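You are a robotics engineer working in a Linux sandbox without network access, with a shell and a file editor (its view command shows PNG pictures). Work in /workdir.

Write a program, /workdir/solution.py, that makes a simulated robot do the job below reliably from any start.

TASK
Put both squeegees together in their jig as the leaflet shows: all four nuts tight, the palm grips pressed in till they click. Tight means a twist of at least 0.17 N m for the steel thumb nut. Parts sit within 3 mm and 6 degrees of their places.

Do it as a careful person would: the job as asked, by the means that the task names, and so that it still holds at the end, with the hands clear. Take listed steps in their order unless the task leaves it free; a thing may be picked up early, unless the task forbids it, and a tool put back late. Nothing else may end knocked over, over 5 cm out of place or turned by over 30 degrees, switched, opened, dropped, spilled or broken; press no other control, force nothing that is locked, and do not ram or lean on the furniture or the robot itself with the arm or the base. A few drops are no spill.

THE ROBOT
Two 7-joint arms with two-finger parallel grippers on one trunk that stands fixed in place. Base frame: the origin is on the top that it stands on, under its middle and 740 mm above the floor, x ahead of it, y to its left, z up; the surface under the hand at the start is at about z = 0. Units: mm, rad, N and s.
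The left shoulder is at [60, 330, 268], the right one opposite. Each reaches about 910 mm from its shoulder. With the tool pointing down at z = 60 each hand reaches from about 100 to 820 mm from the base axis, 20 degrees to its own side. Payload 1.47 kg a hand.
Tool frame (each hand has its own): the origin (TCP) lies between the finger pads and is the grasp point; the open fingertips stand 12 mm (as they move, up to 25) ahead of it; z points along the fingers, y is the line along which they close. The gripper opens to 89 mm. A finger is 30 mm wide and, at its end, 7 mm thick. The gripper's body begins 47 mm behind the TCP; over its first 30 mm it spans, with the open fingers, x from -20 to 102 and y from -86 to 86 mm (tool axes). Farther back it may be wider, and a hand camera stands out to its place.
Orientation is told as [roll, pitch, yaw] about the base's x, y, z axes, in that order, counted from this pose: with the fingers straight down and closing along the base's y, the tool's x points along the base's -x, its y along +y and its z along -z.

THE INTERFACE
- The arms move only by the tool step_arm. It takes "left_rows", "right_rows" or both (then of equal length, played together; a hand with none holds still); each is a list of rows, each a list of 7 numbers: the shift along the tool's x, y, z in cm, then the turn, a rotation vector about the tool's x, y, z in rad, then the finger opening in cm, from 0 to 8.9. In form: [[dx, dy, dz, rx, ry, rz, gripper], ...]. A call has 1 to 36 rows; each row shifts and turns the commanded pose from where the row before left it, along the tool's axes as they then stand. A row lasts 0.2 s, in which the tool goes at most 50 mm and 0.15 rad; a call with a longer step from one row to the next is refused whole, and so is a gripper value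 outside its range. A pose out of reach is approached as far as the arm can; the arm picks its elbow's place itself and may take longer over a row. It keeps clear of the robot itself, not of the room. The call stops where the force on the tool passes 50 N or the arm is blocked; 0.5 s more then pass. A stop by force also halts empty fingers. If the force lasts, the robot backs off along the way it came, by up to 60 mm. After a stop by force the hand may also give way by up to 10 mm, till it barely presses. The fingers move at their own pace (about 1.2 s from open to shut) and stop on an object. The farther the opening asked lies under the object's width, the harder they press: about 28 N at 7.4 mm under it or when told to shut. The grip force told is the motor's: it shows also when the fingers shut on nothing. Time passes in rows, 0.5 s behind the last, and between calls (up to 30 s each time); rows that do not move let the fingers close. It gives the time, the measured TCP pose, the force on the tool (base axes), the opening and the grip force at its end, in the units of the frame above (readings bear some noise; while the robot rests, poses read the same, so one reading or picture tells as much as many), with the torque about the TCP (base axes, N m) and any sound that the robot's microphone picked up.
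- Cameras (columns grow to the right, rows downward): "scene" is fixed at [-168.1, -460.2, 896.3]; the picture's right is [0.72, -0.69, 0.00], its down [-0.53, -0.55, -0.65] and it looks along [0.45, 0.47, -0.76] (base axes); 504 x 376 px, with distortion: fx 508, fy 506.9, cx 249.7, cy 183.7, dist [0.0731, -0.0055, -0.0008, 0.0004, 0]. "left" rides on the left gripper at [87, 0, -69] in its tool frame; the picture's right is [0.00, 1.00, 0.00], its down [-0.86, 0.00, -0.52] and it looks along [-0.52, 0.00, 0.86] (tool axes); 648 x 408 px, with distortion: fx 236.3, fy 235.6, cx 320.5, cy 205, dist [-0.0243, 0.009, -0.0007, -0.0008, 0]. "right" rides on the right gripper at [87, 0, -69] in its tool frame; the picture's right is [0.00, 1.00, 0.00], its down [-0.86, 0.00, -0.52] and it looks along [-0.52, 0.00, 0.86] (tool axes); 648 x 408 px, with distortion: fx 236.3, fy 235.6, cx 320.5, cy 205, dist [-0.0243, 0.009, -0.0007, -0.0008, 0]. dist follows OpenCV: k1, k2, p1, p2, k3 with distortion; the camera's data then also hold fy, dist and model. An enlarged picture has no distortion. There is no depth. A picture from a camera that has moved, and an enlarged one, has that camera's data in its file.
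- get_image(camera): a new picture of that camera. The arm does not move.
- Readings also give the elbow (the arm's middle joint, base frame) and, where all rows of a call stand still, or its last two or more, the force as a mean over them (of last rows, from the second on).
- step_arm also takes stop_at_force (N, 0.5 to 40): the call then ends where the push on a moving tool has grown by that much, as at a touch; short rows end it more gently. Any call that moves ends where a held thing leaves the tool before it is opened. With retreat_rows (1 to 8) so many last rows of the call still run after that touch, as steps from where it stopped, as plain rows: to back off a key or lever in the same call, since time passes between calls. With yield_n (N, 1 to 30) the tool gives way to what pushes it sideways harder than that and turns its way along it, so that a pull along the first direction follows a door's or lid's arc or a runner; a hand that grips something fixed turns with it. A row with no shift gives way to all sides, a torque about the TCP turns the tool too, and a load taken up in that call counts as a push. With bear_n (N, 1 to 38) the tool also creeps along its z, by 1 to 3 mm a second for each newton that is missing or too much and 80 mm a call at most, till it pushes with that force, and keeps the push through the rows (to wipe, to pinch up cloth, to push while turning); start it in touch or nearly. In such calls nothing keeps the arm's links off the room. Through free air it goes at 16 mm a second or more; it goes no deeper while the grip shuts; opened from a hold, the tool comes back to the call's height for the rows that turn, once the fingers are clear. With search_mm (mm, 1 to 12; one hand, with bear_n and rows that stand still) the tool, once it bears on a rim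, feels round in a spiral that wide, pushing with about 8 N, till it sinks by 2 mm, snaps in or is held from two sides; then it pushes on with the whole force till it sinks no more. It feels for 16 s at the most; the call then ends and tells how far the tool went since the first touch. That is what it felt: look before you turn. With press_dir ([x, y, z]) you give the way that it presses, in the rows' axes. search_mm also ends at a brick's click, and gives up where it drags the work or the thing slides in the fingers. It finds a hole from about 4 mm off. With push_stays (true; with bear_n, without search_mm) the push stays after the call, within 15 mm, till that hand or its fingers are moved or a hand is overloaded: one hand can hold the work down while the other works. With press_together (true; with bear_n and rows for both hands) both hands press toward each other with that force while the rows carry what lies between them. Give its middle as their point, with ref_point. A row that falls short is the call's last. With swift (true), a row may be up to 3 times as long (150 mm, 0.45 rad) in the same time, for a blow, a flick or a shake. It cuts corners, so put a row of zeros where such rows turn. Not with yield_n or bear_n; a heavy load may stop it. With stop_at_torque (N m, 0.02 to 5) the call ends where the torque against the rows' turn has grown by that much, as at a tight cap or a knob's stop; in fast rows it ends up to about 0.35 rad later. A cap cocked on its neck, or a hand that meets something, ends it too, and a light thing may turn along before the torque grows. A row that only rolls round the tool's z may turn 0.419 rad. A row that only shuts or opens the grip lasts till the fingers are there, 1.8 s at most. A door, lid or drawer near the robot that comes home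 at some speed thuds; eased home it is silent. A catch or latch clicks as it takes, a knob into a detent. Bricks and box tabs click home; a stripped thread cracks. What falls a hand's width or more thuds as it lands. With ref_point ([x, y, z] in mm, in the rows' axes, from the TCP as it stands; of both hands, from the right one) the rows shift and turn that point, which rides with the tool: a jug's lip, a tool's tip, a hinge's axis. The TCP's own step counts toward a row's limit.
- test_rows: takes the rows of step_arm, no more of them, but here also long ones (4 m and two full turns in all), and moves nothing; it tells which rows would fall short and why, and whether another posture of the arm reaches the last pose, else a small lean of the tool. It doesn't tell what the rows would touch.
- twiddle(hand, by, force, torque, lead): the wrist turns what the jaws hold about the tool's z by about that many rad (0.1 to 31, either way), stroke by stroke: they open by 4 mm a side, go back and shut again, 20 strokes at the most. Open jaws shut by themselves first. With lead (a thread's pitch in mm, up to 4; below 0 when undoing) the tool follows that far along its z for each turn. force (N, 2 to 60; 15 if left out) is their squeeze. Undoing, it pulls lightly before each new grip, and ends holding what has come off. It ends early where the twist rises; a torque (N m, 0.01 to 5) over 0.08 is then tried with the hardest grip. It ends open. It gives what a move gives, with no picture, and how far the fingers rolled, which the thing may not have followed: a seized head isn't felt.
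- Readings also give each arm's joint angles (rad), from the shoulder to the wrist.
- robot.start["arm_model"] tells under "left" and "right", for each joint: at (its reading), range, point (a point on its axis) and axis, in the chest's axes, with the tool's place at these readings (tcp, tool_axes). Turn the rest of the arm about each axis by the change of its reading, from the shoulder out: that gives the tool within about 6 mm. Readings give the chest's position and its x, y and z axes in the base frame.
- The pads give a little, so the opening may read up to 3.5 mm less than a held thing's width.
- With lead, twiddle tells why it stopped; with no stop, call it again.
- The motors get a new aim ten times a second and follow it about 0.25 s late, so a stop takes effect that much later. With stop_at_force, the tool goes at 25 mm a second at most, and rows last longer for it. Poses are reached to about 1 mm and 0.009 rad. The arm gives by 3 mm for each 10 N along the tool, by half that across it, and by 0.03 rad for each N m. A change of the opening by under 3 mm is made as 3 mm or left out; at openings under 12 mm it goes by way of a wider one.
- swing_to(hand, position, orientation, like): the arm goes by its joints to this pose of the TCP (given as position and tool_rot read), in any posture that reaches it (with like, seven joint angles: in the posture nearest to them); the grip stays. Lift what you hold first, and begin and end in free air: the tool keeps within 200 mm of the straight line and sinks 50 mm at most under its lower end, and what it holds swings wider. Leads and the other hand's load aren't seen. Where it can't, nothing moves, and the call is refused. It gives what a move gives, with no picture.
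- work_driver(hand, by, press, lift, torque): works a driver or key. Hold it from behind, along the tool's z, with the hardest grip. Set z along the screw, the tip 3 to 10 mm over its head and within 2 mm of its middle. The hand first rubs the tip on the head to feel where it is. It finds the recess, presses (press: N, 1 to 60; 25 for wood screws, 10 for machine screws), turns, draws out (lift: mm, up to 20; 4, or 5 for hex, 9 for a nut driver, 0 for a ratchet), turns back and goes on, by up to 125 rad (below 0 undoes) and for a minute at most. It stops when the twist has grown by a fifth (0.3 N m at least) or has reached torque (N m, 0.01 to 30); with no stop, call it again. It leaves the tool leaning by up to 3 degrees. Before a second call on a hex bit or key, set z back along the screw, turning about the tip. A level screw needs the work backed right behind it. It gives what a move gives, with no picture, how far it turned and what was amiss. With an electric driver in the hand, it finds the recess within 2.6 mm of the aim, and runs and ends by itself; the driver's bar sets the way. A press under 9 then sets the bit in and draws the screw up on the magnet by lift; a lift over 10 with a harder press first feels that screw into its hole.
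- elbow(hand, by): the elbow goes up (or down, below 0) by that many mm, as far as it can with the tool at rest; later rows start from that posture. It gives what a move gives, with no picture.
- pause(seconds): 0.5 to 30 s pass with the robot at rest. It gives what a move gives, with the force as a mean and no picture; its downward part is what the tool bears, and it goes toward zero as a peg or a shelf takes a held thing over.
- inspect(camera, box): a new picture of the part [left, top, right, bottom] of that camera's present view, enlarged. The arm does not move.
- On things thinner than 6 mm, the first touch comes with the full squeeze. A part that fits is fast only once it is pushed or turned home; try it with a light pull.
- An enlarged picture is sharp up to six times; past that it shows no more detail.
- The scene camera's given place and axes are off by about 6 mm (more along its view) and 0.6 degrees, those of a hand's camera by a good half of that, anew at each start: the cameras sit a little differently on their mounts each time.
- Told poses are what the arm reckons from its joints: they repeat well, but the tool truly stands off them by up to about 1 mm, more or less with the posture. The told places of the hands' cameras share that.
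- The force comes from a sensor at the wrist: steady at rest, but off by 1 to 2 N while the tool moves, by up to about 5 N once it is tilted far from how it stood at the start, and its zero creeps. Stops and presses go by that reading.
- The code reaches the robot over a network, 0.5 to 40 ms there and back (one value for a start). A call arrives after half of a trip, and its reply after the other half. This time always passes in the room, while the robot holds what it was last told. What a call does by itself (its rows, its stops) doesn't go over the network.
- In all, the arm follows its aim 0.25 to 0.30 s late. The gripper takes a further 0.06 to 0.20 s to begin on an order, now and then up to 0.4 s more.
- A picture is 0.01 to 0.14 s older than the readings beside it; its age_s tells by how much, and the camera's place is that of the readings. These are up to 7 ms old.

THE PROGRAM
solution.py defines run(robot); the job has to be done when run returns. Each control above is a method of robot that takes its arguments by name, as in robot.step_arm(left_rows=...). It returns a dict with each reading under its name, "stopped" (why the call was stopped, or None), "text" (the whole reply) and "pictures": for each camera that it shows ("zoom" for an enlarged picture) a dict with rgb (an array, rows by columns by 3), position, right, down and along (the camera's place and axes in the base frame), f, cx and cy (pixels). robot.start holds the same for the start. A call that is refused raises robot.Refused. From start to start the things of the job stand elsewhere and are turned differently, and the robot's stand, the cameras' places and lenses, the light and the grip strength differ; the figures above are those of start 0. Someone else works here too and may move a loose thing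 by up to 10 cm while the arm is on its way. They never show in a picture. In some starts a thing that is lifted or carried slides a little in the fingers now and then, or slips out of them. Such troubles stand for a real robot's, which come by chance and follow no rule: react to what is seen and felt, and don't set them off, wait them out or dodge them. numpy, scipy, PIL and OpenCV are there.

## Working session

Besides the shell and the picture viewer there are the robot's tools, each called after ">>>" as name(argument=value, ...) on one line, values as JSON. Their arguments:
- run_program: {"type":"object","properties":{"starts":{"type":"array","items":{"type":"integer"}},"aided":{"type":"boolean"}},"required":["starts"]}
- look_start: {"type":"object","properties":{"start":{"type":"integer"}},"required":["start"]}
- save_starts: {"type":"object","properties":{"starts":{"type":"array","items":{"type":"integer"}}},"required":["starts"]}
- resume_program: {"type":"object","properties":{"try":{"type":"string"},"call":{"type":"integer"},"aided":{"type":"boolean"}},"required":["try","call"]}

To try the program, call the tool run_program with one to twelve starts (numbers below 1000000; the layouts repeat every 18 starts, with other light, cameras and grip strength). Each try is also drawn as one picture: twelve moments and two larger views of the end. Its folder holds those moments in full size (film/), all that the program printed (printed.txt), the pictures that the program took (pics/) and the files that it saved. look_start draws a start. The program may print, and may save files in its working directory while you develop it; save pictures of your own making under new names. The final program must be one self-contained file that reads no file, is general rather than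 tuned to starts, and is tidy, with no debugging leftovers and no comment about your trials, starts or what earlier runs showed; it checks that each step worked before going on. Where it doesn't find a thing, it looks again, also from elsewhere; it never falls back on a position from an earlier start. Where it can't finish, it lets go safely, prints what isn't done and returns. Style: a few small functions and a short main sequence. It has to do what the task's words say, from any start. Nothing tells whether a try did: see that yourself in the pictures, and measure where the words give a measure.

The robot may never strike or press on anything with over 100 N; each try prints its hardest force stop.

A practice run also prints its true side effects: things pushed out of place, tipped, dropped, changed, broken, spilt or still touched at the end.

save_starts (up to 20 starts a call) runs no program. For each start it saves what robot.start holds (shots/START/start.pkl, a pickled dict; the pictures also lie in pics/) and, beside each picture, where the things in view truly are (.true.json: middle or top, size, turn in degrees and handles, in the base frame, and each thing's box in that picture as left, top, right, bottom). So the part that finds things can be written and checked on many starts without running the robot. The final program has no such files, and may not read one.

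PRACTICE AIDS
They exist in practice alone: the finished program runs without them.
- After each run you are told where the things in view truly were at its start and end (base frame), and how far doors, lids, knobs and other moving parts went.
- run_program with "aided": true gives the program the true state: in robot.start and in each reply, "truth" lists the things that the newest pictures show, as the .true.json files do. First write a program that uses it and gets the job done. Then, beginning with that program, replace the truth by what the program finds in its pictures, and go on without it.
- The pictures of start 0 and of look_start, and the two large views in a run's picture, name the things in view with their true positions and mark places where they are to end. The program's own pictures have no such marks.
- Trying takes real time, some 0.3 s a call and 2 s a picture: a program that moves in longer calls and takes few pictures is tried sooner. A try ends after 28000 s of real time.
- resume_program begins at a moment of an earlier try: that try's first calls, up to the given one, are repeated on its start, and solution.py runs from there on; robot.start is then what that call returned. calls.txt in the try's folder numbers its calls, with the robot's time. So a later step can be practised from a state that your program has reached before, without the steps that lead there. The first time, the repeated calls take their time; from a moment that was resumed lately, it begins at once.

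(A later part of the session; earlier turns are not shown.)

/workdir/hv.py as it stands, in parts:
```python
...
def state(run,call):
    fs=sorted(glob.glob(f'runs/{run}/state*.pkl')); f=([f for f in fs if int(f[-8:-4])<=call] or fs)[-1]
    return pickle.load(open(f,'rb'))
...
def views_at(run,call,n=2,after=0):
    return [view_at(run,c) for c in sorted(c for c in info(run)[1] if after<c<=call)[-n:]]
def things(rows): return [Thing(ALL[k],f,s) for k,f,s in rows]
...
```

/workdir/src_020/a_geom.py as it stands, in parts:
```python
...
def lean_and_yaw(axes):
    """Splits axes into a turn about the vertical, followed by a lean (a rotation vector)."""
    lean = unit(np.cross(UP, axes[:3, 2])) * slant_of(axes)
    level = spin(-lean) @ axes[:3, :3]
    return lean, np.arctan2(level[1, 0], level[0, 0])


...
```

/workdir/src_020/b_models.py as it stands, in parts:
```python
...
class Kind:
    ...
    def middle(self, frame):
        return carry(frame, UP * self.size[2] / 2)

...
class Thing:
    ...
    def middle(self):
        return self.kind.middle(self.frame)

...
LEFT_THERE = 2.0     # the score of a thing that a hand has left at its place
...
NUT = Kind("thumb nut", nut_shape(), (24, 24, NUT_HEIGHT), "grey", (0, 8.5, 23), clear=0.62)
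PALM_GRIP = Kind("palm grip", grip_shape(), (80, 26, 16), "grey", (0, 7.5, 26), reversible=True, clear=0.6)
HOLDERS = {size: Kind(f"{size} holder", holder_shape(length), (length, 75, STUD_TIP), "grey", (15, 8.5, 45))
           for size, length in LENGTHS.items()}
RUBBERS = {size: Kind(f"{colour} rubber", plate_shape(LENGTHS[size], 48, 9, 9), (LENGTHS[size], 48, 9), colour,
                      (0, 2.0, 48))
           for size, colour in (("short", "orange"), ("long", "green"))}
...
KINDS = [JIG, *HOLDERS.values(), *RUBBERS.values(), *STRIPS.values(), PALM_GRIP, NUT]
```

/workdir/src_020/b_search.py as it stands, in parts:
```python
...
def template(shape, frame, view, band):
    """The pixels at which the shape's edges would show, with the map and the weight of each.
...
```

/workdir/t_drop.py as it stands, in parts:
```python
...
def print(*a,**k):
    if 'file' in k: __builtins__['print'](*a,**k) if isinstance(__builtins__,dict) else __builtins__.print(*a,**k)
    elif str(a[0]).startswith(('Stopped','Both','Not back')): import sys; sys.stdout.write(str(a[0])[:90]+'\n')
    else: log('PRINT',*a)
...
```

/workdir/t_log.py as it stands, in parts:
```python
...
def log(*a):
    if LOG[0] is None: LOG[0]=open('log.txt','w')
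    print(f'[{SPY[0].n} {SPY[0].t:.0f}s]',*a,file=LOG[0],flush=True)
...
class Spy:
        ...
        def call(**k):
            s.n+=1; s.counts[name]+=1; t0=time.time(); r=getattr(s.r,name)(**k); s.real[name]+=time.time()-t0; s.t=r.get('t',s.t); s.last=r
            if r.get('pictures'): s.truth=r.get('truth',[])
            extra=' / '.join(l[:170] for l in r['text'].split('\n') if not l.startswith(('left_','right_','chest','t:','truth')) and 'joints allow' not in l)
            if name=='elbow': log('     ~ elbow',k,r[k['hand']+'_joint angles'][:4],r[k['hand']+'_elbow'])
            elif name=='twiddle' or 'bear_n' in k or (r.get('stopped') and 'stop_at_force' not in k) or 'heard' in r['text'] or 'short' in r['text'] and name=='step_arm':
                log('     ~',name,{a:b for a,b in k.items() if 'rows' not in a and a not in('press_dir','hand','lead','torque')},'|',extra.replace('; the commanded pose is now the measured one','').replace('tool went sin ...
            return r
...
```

```bash
cd /workdir && cat hv.py ds.py dev.py | head -120
```

```text
from dev import *
import json,os,re
ALL=KINDS+[LEAFLET]
def zooms(run):
    calls=[int(l.split()[0]) for l in open(f'runs/{run}/calls.txt') if l.split()[-1]=='inspect']
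    files=sorted(glob.glob(f'runs/{run}/pics/*zoom.json'),key=lambda f:int(os.path.basename(f).split('_')[0]))
    return dict(zip(calls[::-1],files[::-1]))
def state(run,call):
    fs=sorted(glob.glob(f'runs/{run}/state*.pkl')); f=([f for f in fs if int(f[-8:-4])<=call] or fs)[-1]
    return pickle.load(open(f,'rb'))
_c={}
def info(run):
    if run not in _c: _c[run]=zooms(run),pickle.load(open(f'runs/{run}/views.pkl','rb'))
    return _c[run]
def view_at(run,c):
    Z,V=info(run); p=json.load(open(Z[c])); p['rgb']=cv2.imread(Z[c][:-4]+'png')[:,:,::-1].copy(); a=V[c]
    v=View(p,a['tool']@a['mount'],[(finger_shape(a['width']),a['tool'])]); v.side=a['side']; v.call=c; v.tool=a['tool']
    if a['load']: v.load=Thing(ALL[a['load'][0]],a['tool']@a['load'][1]); v.screens.append(v.load.solid())
    return v
def views_at(run,call,n=2,after=0):
    return [view_at(run,c) for c in sorted(c for c in info(run)[1] if after<c<=call)[-n:]]
def things(rows): return [Thing(ALL[k],f,s) for k,f,s in rows]
def loglines(run,word): return [(int(l[1:].split()[0]),l.rstrip()) for l in open(f'runs/{run}/log.txt') if word in l]
def survey_views(run,k):
    L=[c for c,_ in loglines(run,'] survey')]; vs=views_at(run,L[k],8)
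    return [v for v in vs if v.tool[2,3]>300 and v.rgb.shape[1]>0]
def bgr(v): return v.rgb[:,:,::-1].copy()
from hv import *
def vec(s): return np.array(s.split(),float)
def parse_pose(s):
    m=re.match(r'\[([^\]]+)\] y(\S+)(?: lean\[([^\]]+)\])?( INV)?',s)
    lean=np.radians(np.r_[vec(m[3]),0]) if m[3] else np.zeros(3)
    if m[4] and not m[3]: lean=np.array([np.pi,0,0])
    return pose(vec(m[1]),spin(lean)@spin(UP*np.radians(float(m[2]))))
def examines(kind,runs='017'):
    out=[]
    for d in sorted(glob.glob(f'runs/{runs}_start*')):
        run=d[5:]; last=None
        for c,l in loglines(run,f'examine {kind.name}'):
            m=re.search(r'\[([^\]]+)\] (\S+) (\w+) -> (.*)',l.split('] ',1)[1])
            vs=[v for v in sorted(info(run)[1]) if v<=c][-2:]
            if vs[-1]!=c: continue
            out.append(dict(run=run,call=c,at=vec(m[1]),gs=float(m[2]),found=None if m[4].startswith('None') else parse_pose(m[4]),sc=float(m[4].split('sc ')[1].split()[0]) if 'sc' in m[4] else 0))
    return out
def solids(run,call): return [t.solid() for t in things(state(run,call)['assembly'])]
import pickle,glob
for f in ('a_geom','b_vision','b_models','b_search','c_arm','d_cell','e_plan','f_main'): exec(open(f'/workdir/src/{f}.py').read())
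np.set_printoptions(precision=2,suppress=True,linewidth=170)
def mkview(e,err=np.eye(4)):
    tool=camera_frame(e['pic'])@inv(e['mount'])
    return View(e['pic'],e['tool']@e['mount']@err,[(finger_shape(e['width']),tool)])
def overlay(view,items,scale=1):
    im=cv2.resize(view.rgb[:,:,::-1].copy(),None,fx=scale,fy=scale,interpolation=cv2.INTER_CUBIC)
    for shape,frame in items:
        p,t,w=shape.seen_from(carry(inv(frame),view.camera[:3,3])); p=carry(frame,p); ok=view.shows(p)
        for u,v in (view.project(p[ok])+0.5)*scale-0.5: cv2.circle(im,(int(u*16),int(v*16)),12,(0,0,255),-1,cv2.LINE_AA,4)
    return im
def montage(ims,cols,name='v/m1.png'):
    H=max(i.shape[0] for i in ims); W=max(i.shape[1] for i in ims); M=np.zeros(((len(ims)+cols-1)//cols*H,cols*W,3),np.uint8)
    for k,i in enumerate(ims): M[k//cols*H:k//cols*H+i.shape[0],k%cols*W:k%cols*W+i.shape[1]]=i
    cv2.imwrite(name,M)
def true_frame(t):
    return flat([*t['centre'][:2],t['foot_top_z'][0]],np.radians(t['yaw']))
def show(T):
    l,y=lean_and_yaw(T[:3,:3]); return f"{T[:3,3]} yaw {np.degrees(y):.2f} lean {np.degrees(l[:2])}"
def calibrate_dev(shape,frame,views,verbose=False):
    err=np.eye(4)
    own=[fit(shape,frame,[v],reach=12,play=(6,0.01))[0] for v in views]
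    from scipy.optimize import least_squares
    corners=np.array(list(itertools.product(*shape.boxes[0].T)))
    def res(x):
        E=pose(x[:3],spin(x[3:6])); T=nudged(frame,np.r_[x[6:8],0,0,0,x[8]])
        return np.r_[np.concatenate([(carry(v.told@E@inv(v.camera)@o,corners)-carry(T,corners)).ravel() for v,o in zip(views,own)]),x[3:6]*200]
    x=least_squares(res,np.zeros(9),loss='soft_l1',x_scale=[1,1,1,.01,.01,.01,1,1,.01]).x
    err=pose(x[:3],spin(x[3:6])); frame=nudged(frame,np.r_[x[6:8],0,0,0,x[8]])
    if verbose: print('  coarse',x[:3],np.degrees(x[3:6]))
    for width in (2,1.5,1,0.7,0.5,0.4,0.3,0.3):
        for v in views: v.camera=v.told@err
        points,slopes,weights,strength,owner=gather(shape,frame,views,2*width+1,())
        offset,clear=crests(strength,2*width+1,width)
        cams=np.array([v.camera for v in views])[owner]; across=slopes[:,:3]
        Jc=-np.hstack([np.einsum('ni,nij->nj',a,cams[:,:3,:3]) for a in(across,np.cross(points-cams[:,:3,3],across))])
        J=np.hstack([Jc,slopes]); trust=weights*clear/(1+(offset/width)**2)**2
        K=np.diag(np.array([4,4,4,.005,.005,.005,30,30,0.003,.00002,.00002,1])**-2.)*4
        step=np.linalg.solve((J.T*trust)@J+K,J.T@(trust*offset)-K@np.r_[err[:3,3],turn_of(err),np.zeros(6)])
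        err=err@pose(step[:3],spin(step[3:6])); frame=nudged(frame,step[6:])
    for v in views: v.camera=v.told@err
    return err,frame
def load(s,run='007'): return pickle.load(open(f'runs/{run}_start{s}/data.pkl','rb'))
def calibs(D,verbose=False):
    out={}
    for side in('left','right'):
        es=[e for e in D['data'] if e['side']==side and e['tag'].startswith('calib')]
        t=[t for t in D['truth'] if t['name']==es[0]['tag'][6:]][0]
        shape=plate_shape(t['size'][0],48,9,9); views=[mkview(e) for e in es]
        err,frame=calibrate_dev(shape,true_frame(t),views,verbose); out[side]=err
        if verbose:
            print(side,err[:3,3],np.degrees(turn_of(err)),'part',show(frame),t['centre'])
            for v in views:
                T,sc=fit(shape,frame,[v],reach=1,play=(3,0.02)); d=inv(frame)@T; print('     ',d[:3,3],np.degrees(turn_of(d)),round(sc,2))
    return out

def kind_for(name):
    size='long' if 'long' in name or 'green' in name else 'short'
    for key,K in (('holder',HOLDERS),('strip',STRIPS),('rubber',RUBBERS)):
        if key in name: return K[size]
    return {'squeegee jig':JIG,'steel thumb nut':NUT,'palm grip':PALM_GRIP}.get(name)
```

```bash
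cd /workdir && for s in 0 1 3 4 6 7 8 10 13 15 16 17; do grep -A3 -E "LANDEDVIEW" runs/023_start$s/log.txt | grep -vE "FIND|^--|PRINT|elbow|plan|TROUBLE" | awk -v s=$s '/LANDEDVIEW/{if(l!="")print l; l=s" "$0; n=0; next} {if(n==0){sub(/.*->/,""); l=l" ->"$0}; n++} END{print l}' | sed -e 's/LANDEDVIEW //' -e 's/ [0-9]*s\]/]/' -e 's/\.0//g' -e 's/| true//' -e 's/-> \[[^]]*\]/->/' -e 's/ y[-0-9]* tilt.*//' | cut -c1-140; done | awk '{k=$1" "$3" "$4" "int($5/8); if(k!=p)print; p=k}' | head -90
```

```text
0 [198] short holder [317, -20, 37] -90 4 -> y-89.9 lean[-0.   4.8] sc 0.72  d[ 0.2 -0.   0.5]
0 [293] green rubber [406, -19, 48] -90 31 -> y-89.7 sc 0.61  d[ -0.9   1.5 -23.8]
0 [413] orange rubber [340, 5, 50] -90 0 -> None
0 [545] thumb nut [333, -307, 20] 109 90 -> None
0 [788] palm grip [251, -244, 16] -90 0 -> y90.1 sc 0.80  d[ 0.1 -0.3  0.9]
1 [157] long holder [439, 180, 35] -90 0 -> y-90.2 lean[0. 3.] sc 0.69  d[1.  0.4 0.8]
1 [251] green rubber [369, 199, 37] -90 39 -> None
1 [419] short clamp strip [212, 204, 4] -83 180 -> y97.8 sc 0.58  d[26.   3.7  1.1]
1 [615] palm grip [456, 180, 49] 90 0 -> None
3 [144] long holder [328, 51, 40] -39 0 -> None
3 [233] short holder [360, -143, 40] -89 8 -> y-89.5 lean[-0.1  8.3] sc 0.79  d[0.7 0.1 0.1]
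3 [440] short clamp strip [300, -235, 22] 20 16 -> None
3 [526] thumb nut [214, 262, 17] 85 0 -> None
3 [1239] palm grip [220, -160, 8] -77 180 -> None
4 [146] long holder [553, 285, 25] -34 4 -> y-33.3 lean[-0.6  5.1] sc 0.76  d[-0.  -0.3 -0.4]
4 [213] short holder [546, -443, 25] 6 0 -> y5.5 sc 0.80  d[0.2 0.4 0.7]
4 [328] orange rubber [341, -45, 50] -89 0 -> y-88.7 sc 0.88  d[-0.5 -0.4 -0.6]
4 [788] thumb nut [368, 25, 27] 10 0 -> y33.9 sc 0.91  d[-0.4  0.7 -0.1]
4 [1006] palm grip [247, -298, 16] -81 0 -> y98.7 sc 1.13  d[ 0.8 -0.   0.1]
6 [192] short holder [318, -20, 35] -90 0 -> y-89.9 sc 0.74  d[-0.   0.3  0.3]
6 [286] orange rubber [235, 4, 17] -90 34 -> y-90.1 sc 0.65  d[  2.5  -0.1 -12.3]
6 [375] long clamp strip [389, 156, 26] -93 10 -> None
6 [576] palm grip [335, -20, 49] -90 0 -> None
7 [150] long holder [472, -96, 29] -87 20 -> None
7 [403] orange rubber [236, -70, 30] -90 0 -> y-90.1 sc 0.63  d[-0.7 -0.7 -0.4]
8 [287] orange rubber [345, 194, 20] -107 0 -> y-106.4 sc 0.75  d[ 0.8 -0.8 -0.3]
8 [372] long clamp strip [212, -68, 38] -96 0 -> None
8 [545] thumb nut [283, -478, 20] 138 90 -> None
8 [1477] palm grip [172, -64, 49] -97 0 -> None
10 [143] long holder [333, 126, 41] 38 1 -> None
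10 [321] orange rubber [273, -119, 38] -90 46 -> None
10 [605] thumb nut [201, 188, 12] -94 64 -> y-176.1 lean[  4.3 -62.9] sc 0.84  d[ 0.8 -0.9 -0.3]
10 [733] palm grip [335, -120, 49] -90 0 -> None
13 [150] long holder [515, 280, 29] 169 7 -> None
13 [370] long clamp strip [416, -19, 38] -90 0 -> None
13 [1005] thumb nut [128, -402, 9] -91 0 -> y-38.9 sc 0.84  d[-0.4 -0.7  0.7]
13 [1274] palm grip [334, -19, 49] -90 0 -> None
15 [155] long holder [389, -70, 35] -90 0 -> y-90.3 sc 0.77  d[ 0.7 -0.2  0.2]
15 [294] orange rubber [236, -70, 30] -90 0 -> y-89.9 sc 0.67  d[ 0.2 -0.5  0.1]
15 [722] thumb nut [337, 140, 17] 94 0 -> y22.5 sc 0.87  d[ 0.  -0.6  0.2]
15 [915] palm grip [293, -76, 53] -87 0 -> None
16 [192] short holder [317, 280, 35] -90 0 -> y-90.1 sc 0.77  d[0.1 0.1 0.7]
16 [287] orange rubber [340, 255, 50] -91 0 -> y-90.8 sc 0.78  d[ 0.5 -0.2 -0.1]
16 [365] long clamp strip [318, 572, 19] -96 0 -> None
16 [503] thumb nut [416, 340, 57] -77 0 -> None
16 [853] palm grip [456, 280, 49] -90 0 -> None
17 [146] long holder [466, 250, 29] -91 6 -> None
17 [275] green rubber [289, 6, 45] 6 61 -> y6.1 lean[-3.8 -3.2] sc 0.61  d[-12.5   6.6 -25.1]
17 [517] short clamp strip [275, -91, 54] -167 5 -> None
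17 [753] palm grip [272, -20, 31] 5 90 -> None
```

```bash
cd /workdir && cat > mm.py <<'E'
import sys,glob,cv2,numpy as np
ims=[]
for a in sys.argv[2:]:
    run,c=a.split(':'); fs=sorted(glob.glob(f'runs/{run}/o*.jpg'),key=lambda f:abs(int(f.split('/o')[-1][:4])-int(c)))
    im=cv2.imread(fs[0]); im=im[:,:im.shape[1]//2]; im=cv2.resize(im,(400,250)); cv2.putText(im,a,(3,14),0,0.5,(0,0,255),1); ims.append(im)
cols=int(sys.argv[1]); ims+=[np.zeros_like(ims[0])]*(-len(ims)%cols)
cv2.imwrite('v/m1.png',np.vstack([np.hstack(ims[k:k+cols]) for k in range(0,len(ims),cols)]))
E
python mm.py 4 023_start0:293 023_start1:251 023_start1:419 023_start3:1239 023_start6:286 023_start7:150 023_start10:321 023_start17:275 023_start17:517 023_start17:753 023_start16:503 023_start13:150
```

```text
(no output)
```

View /workdir/v/m1.png

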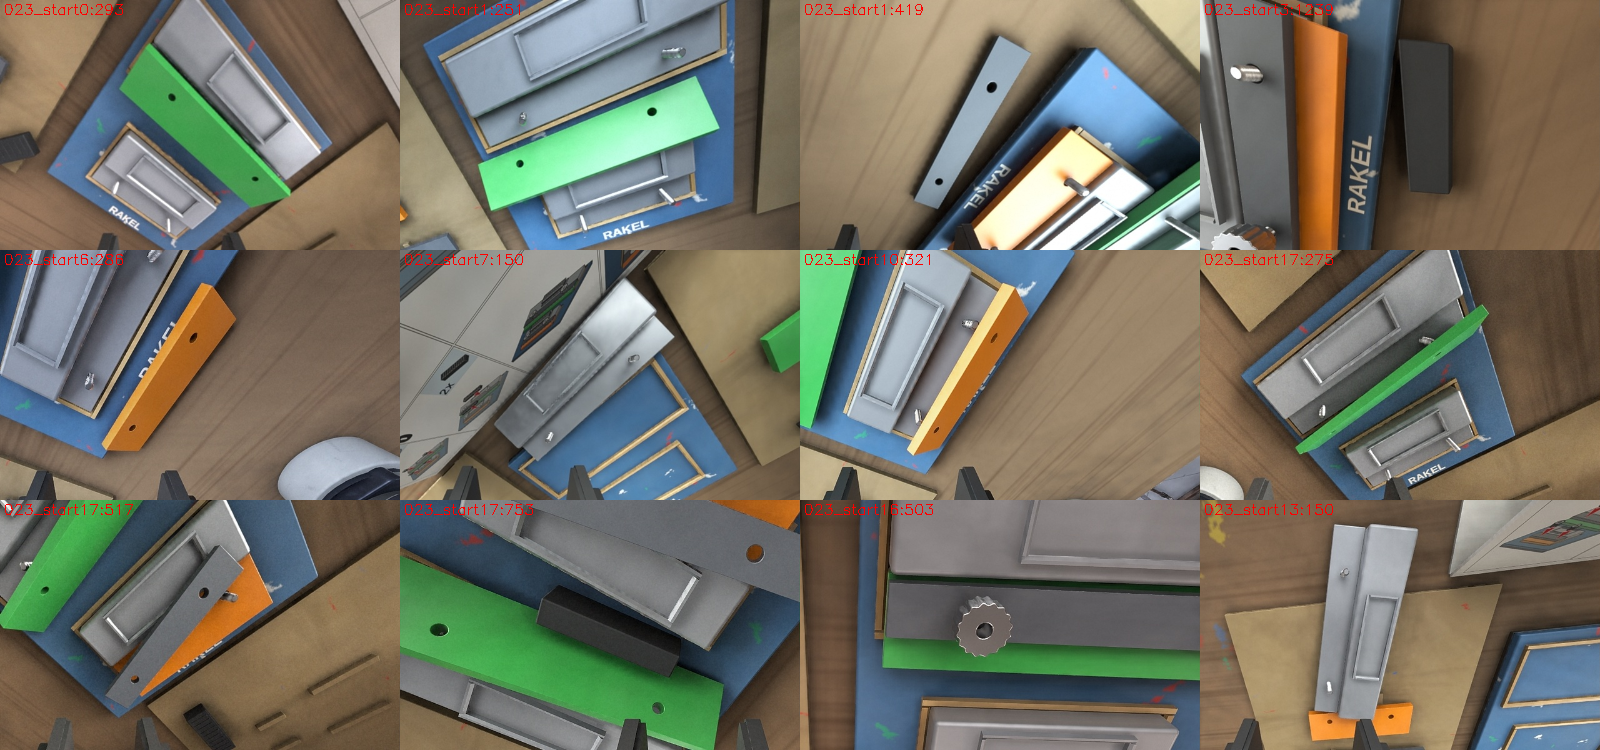

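```bash
cd /workdir && cat > fall.py <<'E'
from ds import *
def cases(runs='023'):
    out=[]
    for d in sorted(glob.glob(f'runs/{runs}_start*')):
        run=d[5:]; L=[l.rstrip() for l in open(f'{d}/log.txt')]; why=None
        for i,l in enumerate(L):
            if 'TROUBLE' in l: why=l
            if '] LANDED ' in l and 'true {' in l and why and ('slipped' in why or 'does not go' in why):
                c=int(l[1:].split()[0]); name=l.split('LANDED ')[1].split(' left at')[0]; kind=[k for k in KINDS if k.name==name][0]
                t=eval(l.split('true ')[1]); cv=[int(m[1:].split()[0]) for m in L[i:i+4] if 'LANDEDVIEW' in m]
                if not cv: continue
                st=state(run,cv[0]); g=[x for x in things(st['guesses']) if x.kind is kind and x.score==LEFT_THERE]
                if g: out.append(dict(run=run,wide=c,close=cv[0],kind=kind,truth=t,guess=g[-1],assembly=things(st['assembly'])))
    return out
if __name__=='__main__':
    import sys
    by=defaultdict(list)
    for c in cases(sys.argv[1]):
        d=np.linalg.norm(c['guess'].middle()[:2]-c['truth']['centre'][:2]); dy=(np.degrees(lean_and_yaw(c['guess'].frame)[1])-c['truth']['yaw']+90)%180-90
        by[c['kind'].name.split()[-1]].append(f"{d:.0f}/{dy:.0f}")
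    for k,v in by.items(): print(k,' '.join(v))
E
python fall.py 023; grep -E "thumb nut" runs/023_start13/log.txt | cut -c1-200 | head -30
```

```text
holder 0/1 2/-0 40/-26 58/18 0/-0 2/-0 45/15 70/-21 12/-1 2/2 0/-0 1/0 28/-3
rubber 6/-0 73/0 42/-1 12/-0 1/-0 1/1 6/-5 2/-1 4/-1 2/0 24/-19
nut 91/-63 1/30 14/44 2/12 0/45 4/45 43/-21 358/-3 4/-75 1/-14 60/73 63/-6 39/-44 1/88 67/-59
grip 2/0 239/0 1/-0 0/-0 2/-0 56/-3 1/-0 48/-27 4/0 4/-0 62/-13 3/-9 1/0 0/-0 0/0 11/-61
strip 28/-7 2/-0 35/-17 40/-11 37/23 95/4 2/-0
[504 656s] FIND thumb nut
[509 662s] examine thumb nut [266. 280.  16.] 0.94 right -> [269.  278.3   7.7] y37.0 sc 0.86 | true d[ 1.  -0.7 -0.3] y-2.0 tilt0
[542 711s] FIND thumb nut
[549 722s] examine thumb nut [ 128. -402.   16.] 0.93 right -> [ 127.5 -401.9    0.5] y-92.6 sc 0.77 | true d[-0.5 -0.9  0.5] y-91.0 tilt0
[571 732s] FIND thumb nut
[577 738s] examine thumb nut [ 128. -402.    9.] 0.99 right -> [ 128.  -402.1    0.9] y-46.7 sc 0.74 | true d[ 0.  -1.1  0.9] y-91.0 tilt0
[691 748s] PRINT no arm can take the thumb nut to its place: trying again
[691 748s] TROUBLE no arm can take the thumb nut to its place at [220.3 599.6 330.2] y179.8
[691 748s] FIND thumb nut
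[698 756s] examine thumb nut [ 128. -402.   10.] 0.99 right -> [ 127.5 -401.8    0.4] y-30.1 sc 0.77 | true d[-0.5 -0.8  0.4] y-91.0 tilt0
[806 765s] PRINT no arm can take the thumb nut to its place: trying again
[806 765s] TROUBLE no arm can take the thumb nut to its place at [220.  599.6 330.2] y179.8
[806 765s] FIND thumb nut
[813 773s] examine thumb nut [ 128. -402.    9.] 0.99 right -> [ 127.5 -401.6    0.3] y-53.3 sc 0.78 | true d[-0.5 -0.6  0.3] y-91.0 tilt0
[974 784s] PRINT the right arm finds no way with the thumb nut: trying again
[974 784s] TROUBLE the right arm finds no way with the thumb nut at [ 129.3 -404.3   47. ] y126.8 lean[22.7 17.2]
[1000 807s] LANDED thumb nut left at [ 128. -402.   19.] true {'centre': [128.0, -402.0, 9.0], 'size': [24.0, 24.0, 18.0], 'yaw': -91.0, 'tilt': 0, 'foot_top_z': [0.0, 18.0]}
[1005 812s] LANDEDVIEW thumb nut [128.0, -402.0, 9.0] -91.0 0
[1005 812s] FIND thumb nut
[1010 816s] examine thumb nut [ 128. -402.   19.] 2.0 right -> [ 127.6 -402.7    0.7] y-38.9 sc 0.84 | true d[-0.4 -0.7  0.7] y-91.0 tilt0
[1110 829s] PRINT no arm can take the thumb nut to its place: trying again
[1110 829s] TROUBLE no arm can take the thumb nut to its place at [220.  599.6 330.1] y-179.7
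[1110 829s] FIND thumb nut
[1117 836s] examine thumb nut [ 128. -403.   10.] 0.99 right -> [ 127.2 -402.3    0.1] y43.0 sc 0.72 | true d[-0.8 -0.3  0.1] y-91.0 tilt0
[1233 848s] PRINT no arm can take the thumb nut to its place: trying again
[1233 848s] TROUBLE no arm can take the thumb nut to its place at [ 220.5 -600.   330.3] y180.0
[1233 848s] FAILED the thumb nut could not be fitted
```

```bash
cd /workdir && awk '{n=substr($1,2)+0} n>=542 && n<=1000' runs/023_start13/log.txt | cut -c1-330 | grep -v PRINT; for s in 4 7; do grep -B8 -A3 "down far" runs/023_start$s/log.txt | grep -v PRINT| cut -c1-200; done
```

```text
[542 711s] FIND thumb nut
[549 722s] examine thumb nut [ 128. -402.   16.] 0.93 right -> [ 127.5 -401.9    0.5] y-92.6 sc 0.77 | true d[-0.5 -0.9  0.5] y-91.0 tilt0
[563 722s]  plan right cost 5.0+1.0+0.0 from [ 129.7 -402.    35.2] y177.4 lean[ 1.3 28.6] to [ 390.2 -399.    48.5] y180.0 lean[ 0.  28.6] ASIDE calls 14
[566 727s]      ~ elbow {'hand': 'right', 'by': -90} [0.393, -1.105, -0.991, 3.035] [-153.1, -466.0, 425.0]
[568 729s]   last look [-0.9 -0.2  0. ]r[0. 0. 0.] sc 0.86
[570 731s]      ~ step_arm {} | stops so far: 1 / stopped in row 2 (right hand): the arm was blocked (hand on the robot's body)
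[570 731s] TROUBLE the right arm was stopped: stopped in row 2 (right hand): the arm was blocked (hand on the robot's body); the commanded pose is now the measured one at [ 131.8 -402.7   75.8] y177.4 lean[ 1.5 28.6]
[571 732s] FIND thumb nut
[574 736s]      ~ elbow {'hand': 'right', 'by': 100} [-0.213, -0.538, -0.41, 2.813] [-49.9, -327.8, 544.1]
[577 738s] examine thumb nut [ 128. -402.    9.] 0.99 right -> [ 128.  -402.1    0.9] y-46.7 sc 0.74 | true d[ 0.  -1.1  0.9] y-91.0 tilt0
[691 748s] TROUBLE no arm can take the thumb nut to its place at [220.3 599.6 330.2] y179.8
[691 748s] FIND thumb nut
[698 756s] examine thumb nut [ 128. -402.   10.] 0.99 right -> [ 127.5 -401.8    0.4] y-30.1 sc 0.77 | true d[-0.5 -0.8  0.4] y-91.0 tilt0
[806 765s] TROUBLE no arm can take the thumb nut to its place at [220.  599.6 330.2] y179.8
[806 765s] FIND thumb nut
[813 773s] examine thumb nut [ 128. -402.    9.] 0.99 right -> [ 127.5 -401.6    0.3] y-53.3 sc 0.78 | true d[-0.5 -0.6  0.3] y-91.0 tilt0
[821 773s]  plan right cost 5.0+0.7+0.0 from [ 128.8 -403.4   35.1] y126.7 lean[23.  17.1] to [ 390.2 -399.    48.5] y180.0 lean[ 0.  28.6] ASIDE calls 8
[824 776s]   last look [-0.3  0.1  0. ]r[0. 0. 0.] sc 0.83
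[828 784s]      ~ step_arm {} | right hand out of reach, approached as far as the arm can: row 1 (row 1: the arm would meet the robot's body; short by 24.0 mm and 0.0 rad) / stops so far: 1
[828 784s]   picked: w 23.1 hold off [-0.5  0.  -0.1]r[ 0.2 -0.1  0.1]
[974 784s] TROUBLE the right arm finds no way with the thumb nut at [ 129.3 -404.3   47. ] y126.8 lean[22.7 17.2]
[975 787s]      ~ step_arm {} | right hand out of reach, approached as far as the arm can: row 1 (row 1: the arm would meet the robot's body; short by 31.0 mm and 0.0 rad) / stops so far: 1
[988 789s]    lowered True over goal 34.6 part vs seat [-210.3  315.1  -41.9]r[0.  0.  6.8]
[995 798s] examine jig [370. -21.  11.] 2.0 right -> [370.3 -21.3  -0.2] y-89.8 sc 0.57 | true d[ 0.3 -1.3 -0.7] y-90.0 tilt0
[1000 807s] LANDED thumb nut left at [ 128. -402.   19.] true {'centre': [128.0, -402.0, 9.0], 'size': [24.0, 24.0, 18.0], 'yaw': -91.0, 'tilt': 0, 'foot_top_z': [0.0, 18.0]}
[457 610s]      ~ step_arm {'bear_n': 10} | 
[457 610s]    pressed dz -0.1 z 66.2
[458 611s]    push 0.0 clicks [False, False]
[464 617s]   check True [-0.3  0.2  0.6]r[-0.3  0.1 -0.1] sc 0.84 | true d[0.5 0.3 0.3] y90.0 tilt0
[464 617s] FIND thumb nut
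[488 623s] examine thumb nut [116. 212.  16.] 0.94 right -> [114.6 212.   -0.1] y-34.5 sc 0.90 | true d[ 0.6  0.  -0.1] y-97.0 tilt0
[511 623s]  plan right cost 3.0+0.7+0.0 from [113.7 211.6  35.1] y-154.5 lean[-7.4 15.5] to [ 389.1 -281.    48.9] y180.0 lean[ 0.  17.2] ASIDE calls 23
[515 628s]   last look [-0.3 -0.2  0. ]r[0. 0. 0.] sc 0.83
[517 633s] TROUBLE the right arm does not get down far enough at [113.5 212.   53.9] y-154.4 lean[-7.5 15.5]
[518 634s] FIND thumb nut
[555 647s] examine thumb nut [115. 212.   9.] 0.99 left -> [114.6 212.6  -0. ] y-59.9 sc 0.88 | true d[ 0.6  0.6 -0. ] y-97.0 tilt0
[588 655s]  plan left cost 3.0+1.0+0.0 from [114.1 213.3  35.1] y120.1 lean[14.9  8.6] to [387.1 311.   48.9] y180.0 lean[ 0.  17.2] ASIDE calls 33
[667 821s]   last look [ 0.2 -0.   0. ]r[ 0.  0. -0.] sc 0.84
[672 830s]   picked: w 22.8 hold off [ 0.  -0.3 -1.2]r[-0.2  0.1 -0.2]
[679 835s]   sight [ 0.2 -0.8  0.3]r[0.  0.  0.1] sc 0.78 load sc 0.81
[687 845s]    lowered True over goal 8.3 part vs seat [0.1 0.1 5.3]r[-0.1  0.1  0. ]
[690 850s] FIND palm grip
[706 861s] examine palm grip [ 204. -310.   17.] 0.91 right -> [ 203.3 -311.1    8.4] y100.6 sc 1.05 | true d[ 0.3 -0.1  0.4] y101.0 tilt0
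[741 868s]  plan left cost 4.6+0.2+0.1 from [ 199.4 -290.5   44.6] y100.6 lean[-19.7  -3.7] to [284.4 -49.1  80.6] y90.1 lean[-20.1  -0. ] seat calls 35
[746 878s]   last look [-0.4 -0.8  0. ]r[-0.  -0.   0.1] sc 0.92
[751 887s] TROUBLE the left arm does not get down far enough at [ 199.  -290.    47.7] y100.9 lean[-20.   -3.7]
[752 889s] FIND palm grip
[768 901s] examine palm grip [ 202. -311.   16.] 0.99 right -> [ 203.1 -311.     8. ] y100.7 sc 1.06 | true d[ 0.1 -0.   0. ] y101.0 tilt0
[820 915s]  plan right cost 4.6+1.6+0.1 from [ 207.  -331.7   44.2] y100.7 lean[19.7  3.7] to [284.4 -49.1  80.6] y-89.9 lean[-20.1  -0. ] seat calls 52
[823 920s]      ~ elbow {'hand': 'right', 'by': -90} [-0.698, -1.009, 0.354, 3.149] [-98.0, -174.1, 466.0]
[825 921s]   last look [ 0.4  0.2 -0. ]r[-0.  0. -0.] sc 0.87
[829 929s] TROUBLE the right arm does not get down far enough at [ 206.9 -331.7   83.5] y100.6 lean[19.5  3.8]
[830 930s] FIND palm grip
[842 942s] examine palm grip [ 203. -311.   16.] 0.99 right -> [ 203.2 -310.7    8.2] y100.6 sc 1.01 | true d[0.2 0.3 0.2] y101.0 tilt0
[944 960s]  plan right cost 4.6+6.4+0.4 from [ 207.1 -331.4   44.4] y-79.4 lean[19.7  3.7] to [284.5 -91.1  80.6] y-89.9 lean[20.1  0. ] seat calls 102
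```

```bash
cd /workdir && cat kin.py | head -60; cat pl1.py | head -50; cat t_way.py; ls shots | tr '\n' ' '
```

```text
import numpy as np, pickle
from scipy.spatial.transform import Rotation as Rot
from base import down
st=pickle.load(open('shots/0/start.pkl','rb'))
class Arm:
    def __init__(s,h):
        m=st['arm_model'][h]; c=np.array(st['chest position'])
        s.q0=np.array(m['at']); s.lim=np.array(m['range']); s.P=np.array(m['point'])+c; s.A=np.array(m['axis']); s.tcp=np.array(m['tcp'])+c; s.R=np.array(m['tool_axes']).T
    def fk(s,q):
        Rs=Rot.from_rotvec(s.A*(q-s.q0)[:,None]).as_matrix()
        R=np.eye(3); t=np.zeros(3); P=[];A=[]
        for i in range(7):
            P.append(R@s.P[i]+t); A.append(R@s.A[i])
            t=t+R@(s.P[i]-Rs[i]@s.P[i]); R=R@Rs[i]
        return R@s.tcp+t,R@s.R,np.array(P),np.array(A)
    def ik(s,p,Rt,q,margin=0.03):
        q=q.copy()
        for it in range(80):
            x,R,P,A=s.fk(q)
            e=np.r_[p-x,200*Rot.from_matrix(Rt@R.T).as_rotvec()]
            if np.linalg.norm(e)<0.3: return q
            J=np.vstack([np.cross(A,x-P).T,200*A.T])
            d=J.T@np.linalg.solve(J@J.T+100*np.eye(6),e)
            d*=min(1,0.4/np.abs(d).max())
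            q=np.clip(q+d,s.lim[:,0]+margin,s.lim[:,1]-margin)
        return None
if __name__=='__main__':
    np.set_printoptions(precision=2,suppress=True,linewidth=150)
    for h in('left','right'):
        a=Arm(h); x,R,P,A=a.fk(np.zeros(7)); print(h,x,'\n',np.c_[P,A].round(1),'\n',R)
    a=Arm('left'); rng=np.random.default_rng(0)
    for tgt in ([242,372,60],[210,330,30]):
        sols=[]
        for k in range(150):
            q=a.ik(np.array(tgt,float),down(1.57),rng.uniform(a.lim[:,0],a.lim[:,1]))
            if q is not None: sols.append(q)
        sols.sort(key=lambda q:(q[5]))
        print(tgt,len(sols))
        for q in sols[::max(1,len(sols)//14)]: 
            x,R,P,A=a.fk(q); print(q,'elbow',P[3].round(),'wrist',P[4].round())
from hv import *
import sys,time
class R:
    def __init__(s,st): s.start=st
rng=np.random.default_rng(int(sys.argv[1]))
Cell.way=lambda s,arm,goal,then=():True
for n in range(int(sys.argv[1]),18,2):
    st=pickle.load(open(f'shots/{n}/start.pkl','rb')); cell=Cell(R(st))
    d=json.load(open(glob.glob(f'shots/{n}/pics/*scene.true.json')[0])); T=d if isinstance(d,list) else d['things']
    seen={}
    for f in glob.glob(f'shots/{n}/pics/*.true.json'):
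        d=json.load(open(f))
        for t in (d if isinstance(d,list) else d['things']): seen[t['name'],tuple(np.round(t['centre']))]=t
    T=list(seen.values()); things_=[Thing(kind_for(t['name']),true_frame(t),0.9) for t in T if kind_for(t['name'])]
    jig=[t for t in things_ if t.kind is JIG][0]; lf=[t for t in T if 'leaflet' in t['name']]
    if n==int(sys.argv[1]): print(lf[:1])
    front=jig.frame[0,3]+205
    cell.leaflet=[Thing(LEAFLET,flat([front+15,jig.frame[1,3],0],-np.pi/2)@LEAFLET_FACE)]; cell.assembly=[jig]
    hold={s:Thing(HOLDERS[s],jig.frame@pose([0,POCKET_Y[s],18])) for s in LENGTHS}; out=[]
    cell.clearings=[carry(t.frame,[x,0,0]) for t in things_ if t.kind in RUBBERS.values() for x in(-85,85)]
    for t in things_:
        if t.kind is JIG or t.kind.small: continue
        size='long' if t.kind.size[0]>150 else 'short'
        seat=Seat(t.kind,jig,(0,POCKET_Y[size],18),5,3) if t.kind in HOLDERS.values() else Seat(t.kind,hold[size],(0,STUD_Y-9*(t.kind in RUBBERS.values()),7 if t.kind in RUBBERS.values() else 16),27,22)
        cell.assembly=[jig]+([] if t.kind in HOLDERS.values() else list(hold.values()))
        for k in range(8):
            a=k*np.pi/4; m=Thing(t.kind,shifted(t.frame,100*np.array([np.cos(a),np.sin(a),0])))
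            if JIG.shape.distance(carry(inv(jig.frame),m.corners())).min()<8 or cell.leaflet[0].kind.shape.distance(carry(inv(cell.leaflet[0].frame),m.corners())).min()<1: continue
            try: plan(cell,m,[seat])
            except Trouble: out.append(f'{t.kind.name}{m.middle()[:2].round()}')
    print(n,jig.frame[:2,3],len(things_),out,flush=True)
import pickle
np.set_printoptions(precision=2,suppress=True,linewidth=200)
class W:
    def __init__(s,r,run):
        s.r=r; s.Refused=r.Refused; s.start={**pickle.load(open(f'/workdir/runs/{run}/first.pkl','rb')),**{k:v for k,v in r.pause(seconds=0.5).items() if k not in('pictures','truth')}}
    def __getattr__(s,n): return getattr(s.r,n)
def run(robot):
    w=W(robot,RUN); cell=Cell(w); arm=cell.arms[0]; arm.opening=0
    def say(n,r=None):
        if r: arm.read(r)
        print(n,arm.joints,arm.elbow,arm.tool[:3,3],r and [l[:150] for l in r['text'].split('\n') if 'reach' in l or 'stop' in l])
    say('at'); home=arm.tool
    def down():
        arm.aim=arm.tool; say('down',robot.step_arm(left_rows=arm.rows([at_height(home,home[2,3]-22)],10,1)+arm.still(2))); arm.aim=arm.tool; arm.move(home); say('back')
    down()
    for by in (40,-20,-40):
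        try: say(f'elbow {by}',robot.elbow(hand='left',by=by))
        except robot.Refused as e: print(e)
        down()
0 1 10 11 12 13 14 15 16 17 2 3 4 5 6 7 8 9 
```

```bash
cd /workdir
cp -r src src_023 && cat ed.py && python - <<'E'
from fall import *
import time
C=cases(); print(len(C))
c=[c for c in C if c['kind'] is RUBBERS['long']][0]
vs=views_at(c['run'],c['wide']); print([v.call for v in vs],c['wide'],vs[0].rgb.shape,vs[0].f,vs[0].camera[:3,3])
for k in (RUBBERS['long'],HOLDERS['long'],NUT,PALM_GRIP):
    t=time.time()
    for _ in range(20): p=template(k.shape,c['guess'].frame,vs[0],5)
    print(k.name,len(p[0]),(time.time()-t)/20*1000,'ms')
E
```

```text
def edit(p,*pairs):
    s=open(p).read()
    for a,b in pairs:
        assert s.count(a)==1,(p,a,s.count(a))
        s=s.replace(a,b)
    open(p,'w').write(s)
def cut(p,a,b,new=''):
    s=open(p).read(); i=s.index(a); j=s.index(b,i) if b else len(s); open(p,'w').write(s[:i]+new+s[j:])
62
[286, 288] 288 (411, 648, 3) 233.1 [435.13  66.54 253.27]
green rubber 360 0.6040811538696289 ms
long holder 665 2.2957324981689453 ms
thumb nut 231 0.648033618927002 ms
palm grip 320 0.440061092376709 ms
```

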